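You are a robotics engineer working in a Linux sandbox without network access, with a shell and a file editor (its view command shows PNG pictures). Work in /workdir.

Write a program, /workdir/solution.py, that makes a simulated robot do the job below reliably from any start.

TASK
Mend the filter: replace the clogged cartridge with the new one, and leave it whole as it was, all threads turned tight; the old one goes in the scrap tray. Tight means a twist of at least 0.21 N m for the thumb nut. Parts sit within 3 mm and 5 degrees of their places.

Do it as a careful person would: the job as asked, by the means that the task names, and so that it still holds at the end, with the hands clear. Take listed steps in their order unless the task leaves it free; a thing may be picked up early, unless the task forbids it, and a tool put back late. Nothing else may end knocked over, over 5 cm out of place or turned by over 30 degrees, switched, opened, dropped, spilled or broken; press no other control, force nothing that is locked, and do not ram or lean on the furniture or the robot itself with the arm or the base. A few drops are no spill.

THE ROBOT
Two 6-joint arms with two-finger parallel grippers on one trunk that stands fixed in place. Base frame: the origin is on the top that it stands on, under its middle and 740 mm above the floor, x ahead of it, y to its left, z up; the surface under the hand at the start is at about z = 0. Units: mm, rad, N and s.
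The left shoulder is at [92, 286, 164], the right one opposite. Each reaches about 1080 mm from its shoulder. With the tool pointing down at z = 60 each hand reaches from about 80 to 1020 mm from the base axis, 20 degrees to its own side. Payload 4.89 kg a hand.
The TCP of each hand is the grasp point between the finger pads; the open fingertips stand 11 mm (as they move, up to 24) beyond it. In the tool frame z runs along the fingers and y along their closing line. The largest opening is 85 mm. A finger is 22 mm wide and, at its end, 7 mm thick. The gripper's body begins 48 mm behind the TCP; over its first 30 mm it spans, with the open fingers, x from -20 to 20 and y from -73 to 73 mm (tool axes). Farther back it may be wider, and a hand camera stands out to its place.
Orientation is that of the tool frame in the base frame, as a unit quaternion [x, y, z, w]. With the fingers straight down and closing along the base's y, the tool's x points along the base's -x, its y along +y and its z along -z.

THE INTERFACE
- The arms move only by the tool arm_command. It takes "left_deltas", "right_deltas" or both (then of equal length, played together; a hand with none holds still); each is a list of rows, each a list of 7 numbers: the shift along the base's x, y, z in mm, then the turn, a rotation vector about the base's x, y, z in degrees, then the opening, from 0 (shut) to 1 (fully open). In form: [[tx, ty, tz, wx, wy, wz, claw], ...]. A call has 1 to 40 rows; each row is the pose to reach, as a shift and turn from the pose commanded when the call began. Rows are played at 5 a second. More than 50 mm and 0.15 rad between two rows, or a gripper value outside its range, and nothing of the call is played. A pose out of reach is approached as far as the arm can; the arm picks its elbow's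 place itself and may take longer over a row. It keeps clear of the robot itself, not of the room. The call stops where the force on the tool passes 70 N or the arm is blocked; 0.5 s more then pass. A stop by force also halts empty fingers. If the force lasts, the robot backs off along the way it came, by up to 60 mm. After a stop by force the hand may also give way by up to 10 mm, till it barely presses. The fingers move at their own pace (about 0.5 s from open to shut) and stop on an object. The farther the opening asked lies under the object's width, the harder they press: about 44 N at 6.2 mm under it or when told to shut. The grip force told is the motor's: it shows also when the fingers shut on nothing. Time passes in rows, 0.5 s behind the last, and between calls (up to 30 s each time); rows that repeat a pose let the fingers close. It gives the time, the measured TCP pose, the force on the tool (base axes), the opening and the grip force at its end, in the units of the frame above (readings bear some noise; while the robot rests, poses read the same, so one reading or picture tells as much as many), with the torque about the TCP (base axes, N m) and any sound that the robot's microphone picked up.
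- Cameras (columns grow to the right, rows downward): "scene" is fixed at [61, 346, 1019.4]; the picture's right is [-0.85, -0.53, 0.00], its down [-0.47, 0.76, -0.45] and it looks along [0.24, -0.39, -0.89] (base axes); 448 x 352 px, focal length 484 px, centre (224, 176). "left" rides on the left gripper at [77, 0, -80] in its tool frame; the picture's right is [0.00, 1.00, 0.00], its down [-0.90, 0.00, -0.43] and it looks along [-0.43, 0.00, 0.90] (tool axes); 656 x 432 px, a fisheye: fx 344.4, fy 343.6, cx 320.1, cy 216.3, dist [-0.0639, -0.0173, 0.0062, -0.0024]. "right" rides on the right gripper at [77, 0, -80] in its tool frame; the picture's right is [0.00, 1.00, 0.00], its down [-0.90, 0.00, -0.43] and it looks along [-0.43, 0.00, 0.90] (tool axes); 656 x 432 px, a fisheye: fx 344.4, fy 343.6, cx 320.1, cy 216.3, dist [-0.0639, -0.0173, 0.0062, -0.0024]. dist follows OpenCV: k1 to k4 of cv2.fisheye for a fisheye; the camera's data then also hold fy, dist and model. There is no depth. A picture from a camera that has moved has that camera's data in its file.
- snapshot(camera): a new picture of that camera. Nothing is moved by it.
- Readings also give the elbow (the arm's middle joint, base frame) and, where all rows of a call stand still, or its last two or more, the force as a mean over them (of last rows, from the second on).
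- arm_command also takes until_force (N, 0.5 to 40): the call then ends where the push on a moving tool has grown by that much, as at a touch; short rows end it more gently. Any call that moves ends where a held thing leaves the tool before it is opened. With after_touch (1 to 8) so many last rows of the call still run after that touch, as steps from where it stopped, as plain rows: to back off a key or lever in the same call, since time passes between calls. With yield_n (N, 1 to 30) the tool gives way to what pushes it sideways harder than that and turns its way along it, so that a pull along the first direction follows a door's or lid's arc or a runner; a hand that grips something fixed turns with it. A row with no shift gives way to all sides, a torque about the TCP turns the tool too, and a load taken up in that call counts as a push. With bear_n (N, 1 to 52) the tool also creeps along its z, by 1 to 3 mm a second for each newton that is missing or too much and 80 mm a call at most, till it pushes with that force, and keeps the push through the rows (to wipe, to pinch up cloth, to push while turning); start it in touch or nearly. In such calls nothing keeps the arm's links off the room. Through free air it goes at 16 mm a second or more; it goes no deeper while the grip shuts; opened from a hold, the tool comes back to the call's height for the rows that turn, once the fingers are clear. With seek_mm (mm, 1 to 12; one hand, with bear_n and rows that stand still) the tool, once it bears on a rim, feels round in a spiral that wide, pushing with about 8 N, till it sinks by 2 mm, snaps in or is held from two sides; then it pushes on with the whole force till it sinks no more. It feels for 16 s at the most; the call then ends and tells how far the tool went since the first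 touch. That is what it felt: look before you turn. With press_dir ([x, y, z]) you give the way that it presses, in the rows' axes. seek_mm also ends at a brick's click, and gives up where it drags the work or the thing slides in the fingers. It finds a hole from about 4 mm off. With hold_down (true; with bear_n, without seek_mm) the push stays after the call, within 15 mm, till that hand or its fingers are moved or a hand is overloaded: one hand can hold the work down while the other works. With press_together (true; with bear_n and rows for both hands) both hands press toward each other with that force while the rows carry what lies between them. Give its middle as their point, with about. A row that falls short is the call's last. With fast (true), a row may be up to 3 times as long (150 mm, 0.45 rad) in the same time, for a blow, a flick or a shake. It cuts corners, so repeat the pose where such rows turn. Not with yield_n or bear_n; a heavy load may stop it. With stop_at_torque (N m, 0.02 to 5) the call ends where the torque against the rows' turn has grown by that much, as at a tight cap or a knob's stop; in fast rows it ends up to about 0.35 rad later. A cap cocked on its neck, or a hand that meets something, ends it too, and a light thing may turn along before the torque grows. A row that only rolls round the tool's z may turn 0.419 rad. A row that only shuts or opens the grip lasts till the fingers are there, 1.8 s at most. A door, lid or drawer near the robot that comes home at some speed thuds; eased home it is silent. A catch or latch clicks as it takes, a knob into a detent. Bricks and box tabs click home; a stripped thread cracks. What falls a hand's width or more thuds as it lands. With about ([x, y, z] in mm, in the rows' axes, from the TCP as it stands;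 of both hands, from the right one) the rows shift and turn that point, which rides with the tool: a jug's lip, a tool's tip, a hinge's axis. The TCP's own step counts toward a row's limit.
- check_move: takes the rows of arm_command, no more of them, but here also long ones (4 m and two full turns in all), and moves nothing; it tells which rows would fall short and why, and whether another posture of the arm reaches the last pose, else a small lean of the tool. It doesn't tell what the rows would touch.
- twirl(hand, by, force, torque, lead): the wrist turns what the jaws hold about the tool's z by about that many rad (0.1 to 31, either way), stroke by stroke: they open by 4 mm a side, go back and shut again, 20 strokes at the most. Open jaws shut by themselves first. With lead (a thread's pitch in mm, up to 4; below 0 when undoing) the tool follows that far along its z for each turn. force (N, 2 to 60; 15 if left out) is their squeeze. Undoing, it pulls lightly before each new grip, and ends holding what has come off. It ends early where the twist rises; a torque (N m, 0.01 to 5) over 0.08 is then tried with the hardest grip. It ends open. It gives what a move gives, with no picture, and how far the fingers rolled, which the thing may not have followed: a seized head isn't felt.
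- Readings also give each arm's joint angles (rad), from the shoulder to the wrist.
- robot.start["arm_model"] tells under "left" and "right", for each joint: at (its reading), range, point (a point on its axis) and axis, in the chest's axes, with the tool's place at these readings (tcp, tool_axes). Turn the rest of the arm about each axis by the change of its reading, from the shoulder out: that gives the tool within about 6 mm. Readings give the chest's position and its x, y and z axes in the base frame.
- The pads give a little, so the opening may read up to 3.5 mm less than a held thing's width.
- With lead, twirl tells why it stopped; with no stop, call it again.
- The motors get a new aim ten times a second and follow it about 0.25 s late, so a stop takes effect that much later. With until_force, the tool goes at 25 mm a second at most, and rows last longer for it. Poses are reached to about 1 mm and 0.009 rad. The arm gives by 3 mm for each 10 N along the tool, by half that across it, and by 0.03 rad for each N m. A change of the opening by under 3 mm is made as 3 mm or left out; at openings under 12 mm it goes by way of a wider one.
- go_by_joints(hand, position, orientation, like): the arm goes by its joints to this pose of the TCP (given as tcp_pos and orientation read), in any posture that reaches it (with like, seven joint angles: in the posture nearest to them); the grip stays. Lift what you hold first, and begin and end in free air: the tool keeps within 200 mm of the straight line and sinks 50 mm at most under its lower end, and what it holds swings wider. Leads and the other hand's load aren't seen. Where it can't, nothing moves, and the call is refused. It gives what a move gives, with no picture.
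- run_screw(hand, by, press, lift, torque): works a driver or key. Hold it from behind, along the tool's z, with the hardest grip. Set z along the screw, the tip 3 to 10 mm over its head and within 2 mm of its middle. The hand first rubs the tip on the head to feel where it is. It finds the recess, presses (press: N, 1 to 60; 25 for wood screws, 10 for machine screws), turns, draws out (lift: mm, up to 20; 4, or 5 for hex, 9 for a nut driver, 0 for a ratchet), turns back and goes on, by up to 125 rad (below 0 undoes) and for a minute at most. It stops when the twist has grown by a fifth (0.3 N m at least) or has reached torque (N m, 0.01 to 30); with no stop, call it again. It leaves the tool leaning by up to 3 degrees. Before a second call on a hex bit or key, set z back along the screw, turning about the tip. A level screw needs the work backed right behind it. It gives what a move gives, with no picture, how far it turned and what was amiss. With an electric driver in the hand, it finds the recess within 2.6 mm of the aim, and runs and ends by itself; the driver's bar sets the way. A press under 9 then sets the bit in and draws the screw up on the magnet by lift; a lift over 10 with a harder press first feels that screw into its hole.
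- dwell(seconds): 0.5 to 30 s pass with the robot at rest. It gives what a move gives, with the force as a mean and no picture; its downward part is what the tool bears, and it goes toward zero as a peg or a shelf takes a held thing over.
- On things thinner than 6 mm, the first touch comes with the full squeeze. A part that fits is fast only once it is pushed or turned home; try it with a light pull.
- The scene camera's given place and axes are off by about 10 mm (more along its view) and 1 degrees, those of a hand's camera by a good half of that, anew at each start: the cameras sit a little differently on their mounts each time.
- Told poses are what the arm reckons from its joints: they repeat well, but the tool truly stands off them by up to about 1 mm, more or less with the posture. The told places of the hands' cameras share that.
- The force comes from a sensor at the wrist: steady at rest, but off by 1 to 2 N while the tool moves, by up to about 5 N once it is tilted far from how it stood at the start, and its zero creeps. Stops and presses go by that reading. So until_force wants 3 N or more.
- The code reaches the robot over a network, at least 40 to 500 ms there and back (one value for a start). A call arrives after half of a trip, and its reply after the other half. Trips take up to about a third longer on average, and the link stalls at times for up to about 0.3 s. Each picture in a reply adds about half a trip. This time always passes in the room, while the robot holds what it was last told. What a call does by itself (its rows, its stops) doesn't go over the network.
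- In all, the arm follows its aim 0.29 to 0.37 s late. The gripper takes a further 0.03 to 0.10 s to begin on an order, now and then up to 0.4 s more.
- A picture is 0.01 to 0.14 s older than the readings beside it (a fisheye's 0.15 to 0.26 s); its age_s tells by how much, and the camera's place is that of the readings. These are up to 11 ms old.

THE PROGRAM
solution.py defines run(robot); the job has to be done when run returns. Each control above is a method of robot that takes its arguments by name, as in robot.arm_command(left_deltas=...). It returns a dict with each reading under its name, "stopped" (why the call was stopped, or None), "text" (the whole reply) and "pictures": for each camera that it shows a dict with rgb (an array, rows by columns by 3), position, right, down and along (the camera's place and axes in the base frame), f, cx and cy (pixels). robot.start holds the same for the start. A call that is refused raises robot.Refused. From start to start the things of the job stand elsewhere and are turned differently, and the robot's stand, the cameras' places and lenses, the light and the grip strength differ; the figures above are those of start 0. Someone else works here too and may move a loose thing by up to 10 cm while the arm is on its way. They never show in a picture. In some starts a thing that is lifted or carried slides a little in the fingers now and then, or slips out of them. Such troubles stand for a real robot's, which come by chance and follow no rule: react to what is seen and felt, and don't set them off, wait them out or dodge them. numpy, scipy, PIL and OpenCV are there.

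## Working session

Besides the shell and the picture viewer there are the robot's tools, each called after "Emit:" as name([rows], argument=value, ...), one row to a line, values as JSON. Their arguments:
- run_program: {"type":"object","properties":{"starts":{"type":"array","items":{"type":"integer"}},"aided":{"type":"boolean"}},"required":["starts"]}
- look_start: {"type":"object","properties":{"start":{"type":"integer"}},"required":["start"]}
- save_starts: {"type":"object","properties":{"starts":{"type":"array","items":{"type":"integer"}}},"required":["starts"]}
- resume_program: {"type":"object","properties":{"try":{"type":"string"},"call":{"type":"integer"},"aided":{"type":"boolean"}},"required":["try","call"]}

Start 0 reads:
t: 0.0
left_tcp_pos: [493.5, 386.8, 357.6]
left_orientation: [-0.001, 1.0, 0.001, 0.0]
left_contact_force: [0.0, 0.0, 0.0]
left_moment: [0.0, 0.0, 0.0]
left_opening: 85.1
left_grasp_force: 0.0
left_joint angles: [-0.236, -0.185, 0.0, 1.71, 1.527, 1.573, -0.236]
left_elbow: [-14.1, 395.0, 582.0]
right_tcp_pos: [466.8, -91.7, 397.8]
right_orientation: [0.0, 1.0, 0.0, 0.002]
right_contact_force: [0.0, 0.0, 0.0]
right_moment: [0.0, 0.0, 0.0]
right_opening: 85.1
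right_grasp_force: 0.1
right_joint angles: [0.421, 0.038, 0.0, 1.403, 1.443, 1.573, 0.421]
right_elbow: [71.8, -407.0, 588.9]
chest position: [0.0, 0.1, 164.0]
chest axes: [[1.0, 0.0, 0.0], [0.0, 1.0, 0.0], [0.0, 0.0, 1.0]]
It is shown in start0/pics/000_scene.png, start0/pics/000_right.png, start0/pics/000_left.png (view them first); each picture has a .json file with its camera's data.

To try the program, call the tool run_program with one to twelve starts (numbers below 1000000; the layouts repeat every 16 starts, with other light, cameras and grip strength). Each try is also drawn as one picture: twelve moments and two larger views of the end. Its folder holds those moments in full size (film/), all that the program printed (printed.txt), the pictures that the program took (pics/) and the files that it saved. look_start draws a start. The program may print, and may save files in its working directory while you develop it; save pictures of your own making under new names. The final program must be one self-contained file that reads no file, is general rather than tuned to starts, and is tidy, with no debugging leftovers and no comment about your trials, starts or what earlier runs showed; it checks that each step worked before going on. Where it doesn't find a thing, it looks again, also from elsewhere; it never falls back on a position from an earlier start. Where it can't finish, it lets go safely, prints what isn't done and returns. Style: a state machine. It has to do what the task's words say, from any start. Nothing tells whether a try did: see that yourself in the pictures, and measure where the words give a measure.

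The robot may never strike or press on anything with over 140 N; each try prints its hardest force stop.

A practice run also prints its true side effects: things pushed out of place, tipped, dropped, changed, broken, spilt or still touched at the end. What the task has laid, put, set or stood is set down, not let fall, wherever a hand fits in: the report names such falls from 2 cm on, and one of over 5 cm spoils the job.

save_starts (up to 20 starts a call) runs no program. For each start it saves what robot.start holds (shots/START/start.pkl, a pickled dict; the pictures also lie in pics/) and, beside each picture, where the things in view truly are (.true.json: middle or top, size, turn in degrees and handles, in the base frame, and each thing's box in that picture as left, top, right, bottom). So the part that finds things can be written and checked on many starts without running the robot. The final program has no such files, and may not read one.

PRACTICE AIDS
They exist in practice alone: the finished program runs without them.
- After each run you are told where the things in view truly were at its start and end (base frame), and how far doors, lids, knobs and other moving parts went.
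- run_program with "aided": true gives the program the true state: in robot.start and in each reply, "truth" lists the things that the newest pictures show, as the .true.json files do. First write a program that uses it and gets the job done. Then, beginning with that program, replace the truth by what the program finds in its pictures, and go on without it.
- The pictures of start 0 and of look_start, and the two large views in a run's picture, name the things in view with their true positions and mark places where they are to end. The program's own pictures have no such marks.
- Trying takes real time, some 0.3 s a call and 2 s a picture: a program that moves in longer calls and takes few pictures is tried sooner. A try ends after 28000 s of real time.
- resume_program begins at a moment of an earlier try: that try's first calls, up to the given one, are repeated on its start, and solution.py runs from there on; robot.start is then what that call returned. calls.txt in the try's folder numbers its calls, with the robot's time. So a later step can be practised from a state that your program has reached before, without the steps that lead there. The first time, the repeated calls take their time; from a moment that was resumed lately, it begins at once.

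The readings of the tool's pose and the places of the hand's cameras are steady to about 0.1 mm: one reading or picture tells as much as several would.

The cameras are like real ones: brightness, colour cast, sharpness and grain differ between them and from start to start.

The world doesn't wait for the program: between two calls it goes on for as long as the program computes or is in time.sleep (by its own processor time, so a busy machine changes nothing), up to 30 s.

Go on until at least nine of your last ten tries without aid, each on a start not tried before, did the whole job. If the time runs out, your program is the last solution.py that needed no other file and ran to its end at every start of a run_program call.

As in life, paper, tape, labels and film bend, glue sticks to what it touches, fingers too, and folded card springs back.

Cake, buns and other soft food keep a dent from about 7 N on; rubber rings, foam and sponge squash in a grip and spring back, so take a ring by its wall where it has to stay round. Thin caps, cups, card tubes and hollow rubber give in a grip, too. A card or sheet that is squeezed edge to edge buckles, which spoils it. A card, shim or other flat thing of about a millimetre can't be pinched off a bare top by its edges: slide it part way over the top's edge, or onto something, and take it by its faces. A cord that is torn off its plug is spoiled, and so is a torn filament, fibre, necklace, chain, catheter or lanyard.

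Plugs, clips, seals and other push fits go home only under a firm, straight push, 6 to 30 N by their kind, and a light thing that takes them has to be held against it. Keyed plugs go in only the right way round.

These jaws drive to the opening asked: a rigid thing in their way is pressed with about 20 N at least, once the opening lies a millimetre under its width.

```bash
cd /workdir; ls -laR . | head -50; cat start0/pics/*.json; nproc; free -g; python3 -V; python3 -c "import cv2, scipy, numpy; print(cv2.__version__, scipy.__version__, numpy.__version__)"
```

```text
.:
total 16
drwxr-xr-x  4 agent agent 4096 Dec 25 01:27 .
drwxr-xr-x 22 root  root  4096 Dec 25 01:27 ..
drwxr-xr-x  2 agent agent 4096 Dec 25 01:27 pics
drwxr-xr-x  3 agent agent 4096 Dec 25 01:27 start0

./pics:
total 8
drwxr-xr-x 2 agent agent 4096 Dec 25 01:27 .
drwxr-xr-x 4 agent agent 4096 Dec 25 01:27 ..

./start0:
total 12
drwxr-xr-x 3 agent agent 4096 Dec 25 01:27 .
drwxr-xr-x 4 agent agent 4096 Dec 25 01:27 ..
drwxr-xr-x 2 agent agent 4096 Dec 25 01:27 pics

./start0/pics:
total 1064
drwxr-xr-x 2 agent agent   4096 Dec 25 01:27 .
drwxr-xr-x 3 agent agent   4096 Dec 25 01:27 ..
-rw-r--r-- 1 agent agent    270 Jan  1  1970 000_left.json
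-rw-r--r-- 1 agent agent 343104 Jan  1  1970 000_left.png
-rw-r--r-- 1 agent agent    268 Jan  1  1970 000_right.json
-rw-r--r-- 1 agent agent 444445 Jan  1  1970 000_right.png
-rw-r--r-- 1 agent agent    193 Jan  1  1970 000_scene.json
-rw-r--r-- 1 agent agent 278179 Jan  1  1970 000_scene.png
{"position": [417.1, 386.6, 437.3], "right": [-0.0045, 1.0, 0.0009], "down": [0.9023, 0.0037, 0.4312], "along": [0.4311, 0.0028, -0.9023], "f": 344.4, "cx": 320.1, "cy": 216.3, "fy": 343.6, "dist": [-0.0639, -0.0173, 0.0062, -0.0024], "model": "fisheye", "age_s": 0.195}{"position": [389.5, -90.8, 477.6], "right": [-0.003, 1.0, -0.0009], "down": [0.9014, 0.0031, 0.4329], "along": [0.433, 0.0005, -0.9014], "f": 344.4, "cx": 320.1, "cy": 216.3, "fy": 343.6, "dist": [-0.0639, -0.0173, 0.0062, -0.0024], "model": "fisheye", "age_s": 0.22}{"position": [61.0, 346.0, 1019.4], "right": [-0.85, -0.5267, 0.0], "down": [-0.4693, 0.7573, -0.4541], "along": [0.2392, -0.386, -0.8909], "f": 483.6, "cx": 224.0, "cy": 176.0, "age_s": 0.032}2
               total        used        free      shared  buff/cache   available
Mem:               3           0           3           0           0           3
Swap:              0           0           0
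Python 3.13.15
4.12.0 1.16.1 2.3.5
```

View /workdir/start0/pics/000_scene.png

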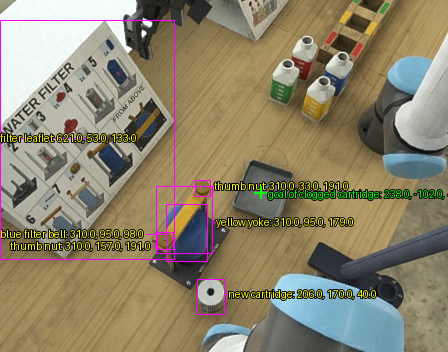

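View /workdir/start0/pics/000_right.png

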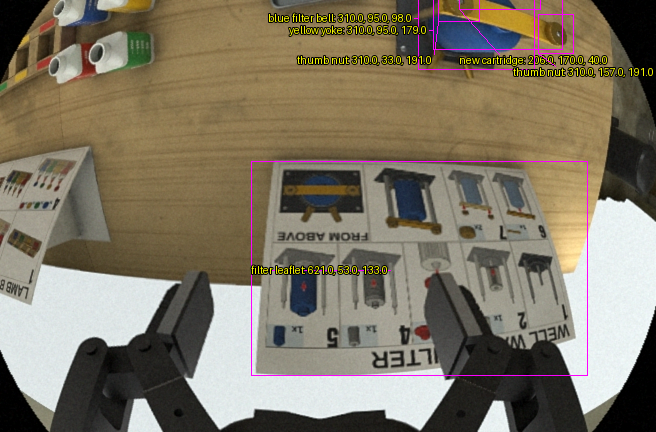

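View /workdir/start0/pics/000_left.png

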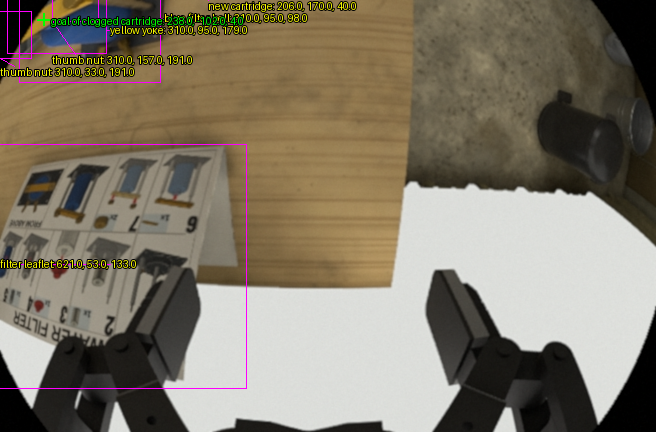

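Emit:
save_starts(starts=[0,1,2,3,4,5,6,7,8,9,10,11,12,13,14,15])

```text
shots/0: start.pkl, pics/000_scene.true.json, pics/000_right.true.json, pics/000_left.true.json
shots/1: start.pkl, pics/000_scene.true.json, pics/000_right.true.json, pics/000_left.true.json
shots/2: start.pkl, pics/000_scene.true.json, pics/000_right.true.json, pics/000_left.true.json
shots/3: start.pkl, pics/000_scene.true.json, pics/000_right.true.json, pics/000_left.true.json
shots/4: start.pkl, pics/000_scene.true.json, pics/000_right.true.json, pics/000_left.true.json
shots/5: start.pkl, pics/000_scene.true.json, pics/000_right.true.json, pics/000_left.true.json
shots/6: start.pkl, pics/000_scene.true.json, pics/000_right.true.json, pics/000_left.true.json
shots/7: start.pkl, pics/000_scene.true.json, pics/000_right.true.json, pics/000_left.true.json
shots/8: start.pkl, pics/000_scene.true.json, pics/000_right.true.json, pics/000_left.true.json
shots/9: start.pkl, pics/000_scene.true.json, pics/000_right.true.json, pics/000_left.true.json
shots/10: start.pkl, pics/000_scene.true.json, pics/000_right.true.json, pics/000_left.true.json
shots/11: start.pkl, pics/000_scene.true.json, pics/000_right.true.json, pics/000_left.true.json
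shots/12: start.pkl, pics/000_scene.true.json, pics/000_right.true.json, pics/000_left.true.json
shots/13: start.pkl, pics/000_scene.true.json, pics/000_right.true.json, pics/000_left.true.json
shots/14: start.pkl, pics/000_scene.true.json, pics/000_right.true.json, pics/000_left.true.json
shots/15: start.pkl, pics/000_scene.true.json, pics/000_right.true.json, pics/000_left.true.json
```

Emit:
look_start(start=1)

```text
t: 0.0
left_tcp_pos: [487.0, 278.8, 405.8]
left_orientation: [-0.001, 1.0, 0.0, 0.001]
left_contact_force: [0.0, 0.0, 0.0]
left_moment: [0.0, 0.0, 0.0]
left_opening: 85.0
left_grasp_force: 0.0
left_joint angles: [0.017, -0.136, 0.0, 1.546, 1.412, 1.571, 0.017]
left_elbow: [1.8, 414.0, 584.8]
right_tcp_pos: [432.4, -195.4, 436.8]
right_orientation: [-0.001, 1.0, 0.0, 0.0]
right_contact_force: [0.0, 0.0, 0.0]
right_moment: [0.0, 0.0, 0.0]
right_opening: 85.0
right_grasp_force: 0.1
right_joint angles: [0.23, -0.157, 0.0, 1.482, 1.325, 1.571, 0.229]
right_elbow: [-5.9, -428.1, 584.1]
chest position: [-0.0, 0.1, 164.0]
chest axes: [[1.0, 0.0004, 0.0], [-0.0004, 1.0, 0.0], [0.0, 0.0, 1.0]]
pictures: runs/002_start1/pics/000_scene.png, runs/002_start1/pics/000_right.png, runs/002_start1/pics/000_left.png
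```

```bash
cd /workdir; ls shots/0 shots/0/pics; for f in shots/0/pics/*.true.json; do echo $f; cat $f; echo; done; python3 -c "
import pickle
d=pickle.load(open('shots/0/start.pkl','rb'))
for k,v in d.items():
    if k=='pictures':
        for c,p in v.items(): print(c,{a:(b if a!='rgb' else b.shape) for a,b in p.items()})
    else: print(k,':',v)
"
```

```text
shots/0:
pics
start.pkl

shots/0/pics:
000_left.json
000_left.png
000_left.true.json
000_right.json
000_right.png
000_right.true.json
000_scene.json
000_scene.png
000_scene.true.json
shots/0/pics/000_left.true.json
{"time_s": 0.0, "things": [{"name": "new cartridge", "centre": [206.0, 170.0, 40.0], "size": [52.0, 52.0, 80.0], "yaw": -67.0, "tilt": 0, "foot_top_z": [0.0, 80.0], "box": [105, -95, 204, -16]}, {"name": "blue filter bell", "centre": [310.0, 95.0, 98.0], "size": [78.0, 78.0, 148.0], "yaw": -90.0, "tilt": 0, "foot_top_z": [24.0, 172.0], "box": [19, -55, 160, 82]}, {"name": "yellow yoke", "centre": [310.0, 95.0, 179.0], "size": [152.0, 24.0, 12.0], "yaw": -90.0, "tilt": 0, "foot_top_z": [173.0, 185.0], "box": [7, -28, 106, 53]}, {"name": "thumb nut", "centre": [310.0, 157.0, 191.0], "size": [28.0, 28.0, 13.0], "yaw": -90.0, "tilt": 0, "foot_top_z": [184.0, 197.0], "box": [52, -29, 98, 21]}, {"name": "thumb nut", "centre": [310.0, 33.0, 191.0], "size": [28.0, 28.0, 13.0], "yaw": -90.0, "tilt": 0, "foot_top_z": [184.0, 197.0], "box": [-2, 11, 31, 58]}, {"name": "scrap tray", "top": [238.0, -102.0, 4.0], "size": [120.0, 100.0], "yaw": -79.0}, {"name": "filter leaflet", "centre": [621.0, 53.0, 133.0], "size": [420.0, 193.0, 265.0], "yaw": -90.0, "tilt": 0, "foot_top_z": [0.0, 265.0], "box": [-25, 144, 246, 388]}]}
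shots/0/pics/000_right.true.json
{"time_s": 0.0, "things": [{"name": "new cartridge", "centre": [206.0, 170.0, 40.0], "size": [52.0, 52.0, 80.0], "yaw": -67.0, "tilt": 0, "foot_top_z": [0.0, 80.0], "box": [459, -57, 540, 9]}, {"name": "blue filter bell", "centre": [310.0, 95.0, 98.0], "size": [78.0, 78.0, 148.0], "yaw": -90.0, "tilt": 0, "foot_top_z": [24.0, 172.0], "box": [418, -28, 534, 69]}, {"name": "yellow yoke", "centre": [310.0, 95.0, 179.0], "size": [152.0, 24.0, 12.0], "yaw": -90.0, "tilt": 0, "foot_top_z": [173.0, 185.0], "box": [433, -12, 562, 49]}, {"name": "thumb nut", "centre": [310.0, 157.0, 191.0], "size": [28.0, 28.0, 13.0], "yaw": -90.0, "tilt": 0, "foot_top_z": [184.0, 197.0], "box": [538, 14, 573, 53]}, {"name": "thumb nut", "centre": [310.0, 33.0, 191.0], "size": [28.0, 28.0, 13.0], "yaw": -90.0, "tilt": 0, "foot_top_z": [184.0, 197.0], "box": [438, -16, 479, 21]}, {"name": "scrap tray", "top": [238.0, -102.0, 4.0], "size": [120.0, 100.0], "yaw": -79.0}, {"name": "filter leaflet", "centre": [621.0, 53.0, 133.0], "size": [420.0, 193.0, 265.0], "yaw": -90.0, "tilt": 0, "foot_top_z": [0.0, 265.0], "box": [251, 161, 587, 375]}]}
shots/0/pics/000_scene.true.json
{"time_s": 0.0, "things": [{"name": "new cartridge", "centre": [206.0, 170.0, 40.0], "size": [52.0, 52.0, 80.0], "yaw": -67.0, "tilt": 0, "foot_top_z": [0.0, 80.0], "box": [197, 279, 224, 314]}, {"name": "blue filter bell", "centre": [310.0, 95.0, 98.0], "size": [78.0, 78.0, 148.0], "yaw": -90.0, "tilt": 0, "foot_top_z": [24.0, 172.0], "box": [166, 204, 207, 261]}, {"name": "yellow yoke", "centre": [310.0, 95.0, 179.0], "size": [152.0, 24.0, 12.0], "yaw": -90.0, "tilt": 0, "foot_top_z": [173.0, 185.0], "box": [156, 186, 212, 253]}, {"name": "thumb nut", "centre": [310.0, 157.0, 191.0], "size": [28.0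, 28.0, 13.0], "yaw": -90.0, "tilt": 0, "foot_top_z": [184.0, 197.0], "box": [157, 232, 173, 249]}, {"name": "thumb nut", "centre": [310.0, 33.0, 191.0], "size": [28.0, 28.0, 13.0], "yaw": -90.0, "tilt": 0, "foot_top_z": [184.0, 197.0], "box": [195, 180, 210, 196]}, {"name": "scrap tray", "top": [238.0, -102.0, 4.0], "size": [120.0, 100.0], "yaw": -79.0}, {"name": "filter leaflet", "centre": [621.0, 53.0, 133.0], "size": [420.0, 193.0, 265.0], "yaw": -90.0, "tilt": 0, "foot_top_z": [0.0, 265.0], "box": [0, 20, 174, 259]}]}
stopped : None
text : t: 0.0
left_tcp_pos: [493.5, 386.8, 357.6]
left_orientation: [-0.001, 1.0, 0.001, 0.0]
left_contact_force: [0.0, 0.0, 0.0]
left_moment: [0.0, 0.0, 0.0]
left_opening: 85.1
left_grasp_force: 0.0
left_joint angles: [-0.236, -0.185, 0.0, 1.71, 1.527, 1.573, -0.236]
left_elbow: [-14.1, 395.0, 582.0]
right_tcp_pos: [466.8, -91.7, 397.8]
right_orientation: [0.0, 1.0, 0.0, 0.002]
right_contact_force: [0.0, 0.0, 0.0]
right_moment: [0.0, 0.0, 0.0]
right_opening: 85.1
right_grasp_force: 0.1
right_joint angles: [0.421, 0.038, 0.0, 1.403, 1.443, 1.573, 0.421]
right_elbow: [71.8, -407.0, 588.9]
chest position: [0.0, 0.1, 164.0]
chest axes: [[1.0, 0.0, 0.0], [0.0, 1.0, 0.0], [0.0, 0.0, 1.0]]
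t : 0.0
left_tcp_pos : [493.5, 386.8, 357.6]
left_orientation : [-0.001, 1.0, 0.001, 0.0]
left_contact_force : [0.0, 0.0, 0.0]
left_moment : [0.0, 0.0, 0.0]
left_opening : 85.1
left_grasp_force : 0.0
left_joint angles : [-0.236, -0.185, 0.0, 1.71, 1.527, 1.573, -0.236]
left_elbow : [-14.1, 395.0, 582.0]
right_tcp_pos : [466.8, -91.7, 397.8]
right_orientation : [0.0, 1.0, 0.0, 0.002]
right_contact_force : [0.0, 0.0, 0.0]
right_moment : [0.0, 0.0, 0.0]
right_opening : 85.1
right_grasp_force : 0.1
right_joint angles : [0.421, 0.038, 0.0, 1.403, 1.443, 1.573, 0.421]
right_elbow : [71.8, -407.0, 588.9]
chest position : [0.0, 0.1, 164.0]
chest axes : [[1.0, 0.0, 0.0], [0.0, 1.0, 0.0], [0.0, 0.0, 1.0]]
scene {'position': array([  61. ,  346. , 1019.4]), 'right': array([-0.85  , -0.5267,  0.    ]), 'down': array([-0.4693,  0.7573, -0.4541]), 'along': array([ 0.2392, -0.386 , -0.8909]), 'f': 483.6, 'cx': 224.0, 'cy': 176.0, 'age_s': 0.032, 'rgb': (352, 448, 3)}
right {'position': array([389.5, -90.8, 477.6]), 'right': array([-3.e-03,  1.e+00, -9.e-04]), 'down': array([0.9014, 0.0031, 0.4329]), 'along': array([ 4.330e-01,  5.000e-04, -9.014e-01]), 'f': 344.4, 'cx': 320.1, 'cy': 216.3, 'fy': 343.6, 'dist': array([-0.0639, -0.0173,  0.0062, -0.0024]), 'model': 'fisheye', 'age_s': 0.22, 'rgb': (432, 656, 3)}
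left {'position': array([417.1, 386.6, 437.3]), 'right': array([-4.5e-03,  1.0e+00,  9.0e-04]), 'down': array([0.9023, 0.0037, 0.4312]), 'along': array([ 0.4311,  0.0028, -0.9023]), 'f': 344.4, 'cx': 320.1, 'cy': 216.3, 'fy': 343.6, 'dist': array([-0.0639, -0.0173,  0.0062, -0.0024]), 'model': 'fisheye', 'age_s': 0.195, 'rgb': (432, 656, 3)}
arm_model : {'left': {'at': [-0.23632, -0.185, 0.0, 1.71077, 1.52664, 1.57184, -0.23492], 'range': [[-2.96706, 2.96706], [-1.65806, 1.95477], [0.0, 0.0], [0.03491, 2.86234], [-1.15192, 4.76475], [-2.96706, 2.96706], [-3.05433, 3.05433]], 'point': [[60.0, 420.0, 0.0], [92.3, 285.8, 0.0], [92.3, 285.8, 0.0], [-14.4, 394.9, 417.8], [366.3, 486.6, 435.5], [396.1, 363.1, 435.5], [493.4, 386.6, 335.6]], 'axis': [[0.0, 0.0, -1.0], [-0.2341, 0.9722, 0.0], [0.0, 0.0, 0.0], [-0.2341, 0.9722, 0.0], [0.2341, -0.9722, 0.0], [0.9722, 0.2341, 0.001], [-0.0007, -0.0012, 1.0]], 'slides': [False, False, False, False, False, False, False], 'tcp': [493.5, 386.8, 193.5], 'tool_axes': [[-1.0, -0.0013, -0.0007], [-0.0013, 1.0, 0.0012], [0.0007, 0.0012, -1.0]]}, 'right': {'at': [0.42115, 0.03787, 0.0, 1.40272, 1.44304, 1.57272, 0.4215], 'range': [[-2.96706, 2.96706], [-1.65806, 1.95477], [0.0, 0.0], [0.03491, 2.86234], [-1.15192, 4.76475], [-2.96706, 2.96706], [-3.05433, 3.05433]], 'point': [[60.0, -420.0, 0.0], [3.6, -294.1, 0.0], [3.6, -294.1, 0.0], [71.8, -407.0, 424.7], [426.5, -248.1, 475.6], [374.6, -132.2, 475.6], [466.2, -91.4, 375.8]], 'axis': [[0.0, 0.0, 1.0], [-0.4089, 0.9126, 0.0], [0.0, 0.0, 0.0], [-0.4089, 0.9126, 0.0], [0.4089, -0.9126, 0.0], [-0.9126, -0.4088, -0.0023], [0.0029, -0.0008, -1.0]], 'slides': [False, False, False, False, False, False, False], 'tcp': [466.6, -91.5, 233.8], 'tool_axes': [[-1.0, 0.0002, -0.0029], [0.0002, 1.0, -0.0008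], [0.0029, -0.0008, -1.0]]}}
```

```bash
cd /workdir; python3 -c "
from PIL import Image
import numpy as np
for k in range(4):
    im=Image.new('RGB',(448*4,352*4))
    for i in range(4):
        s=k*4+i
        im.paste(Image.open(f'shots/{s}/pics/000_scene.png').resize((896,704),Image.LANCZOS),((i%2)*896,(i//2)*704))
    im.save(f'pics/scenes{k}.png')
"
```

```text
(no output)
```

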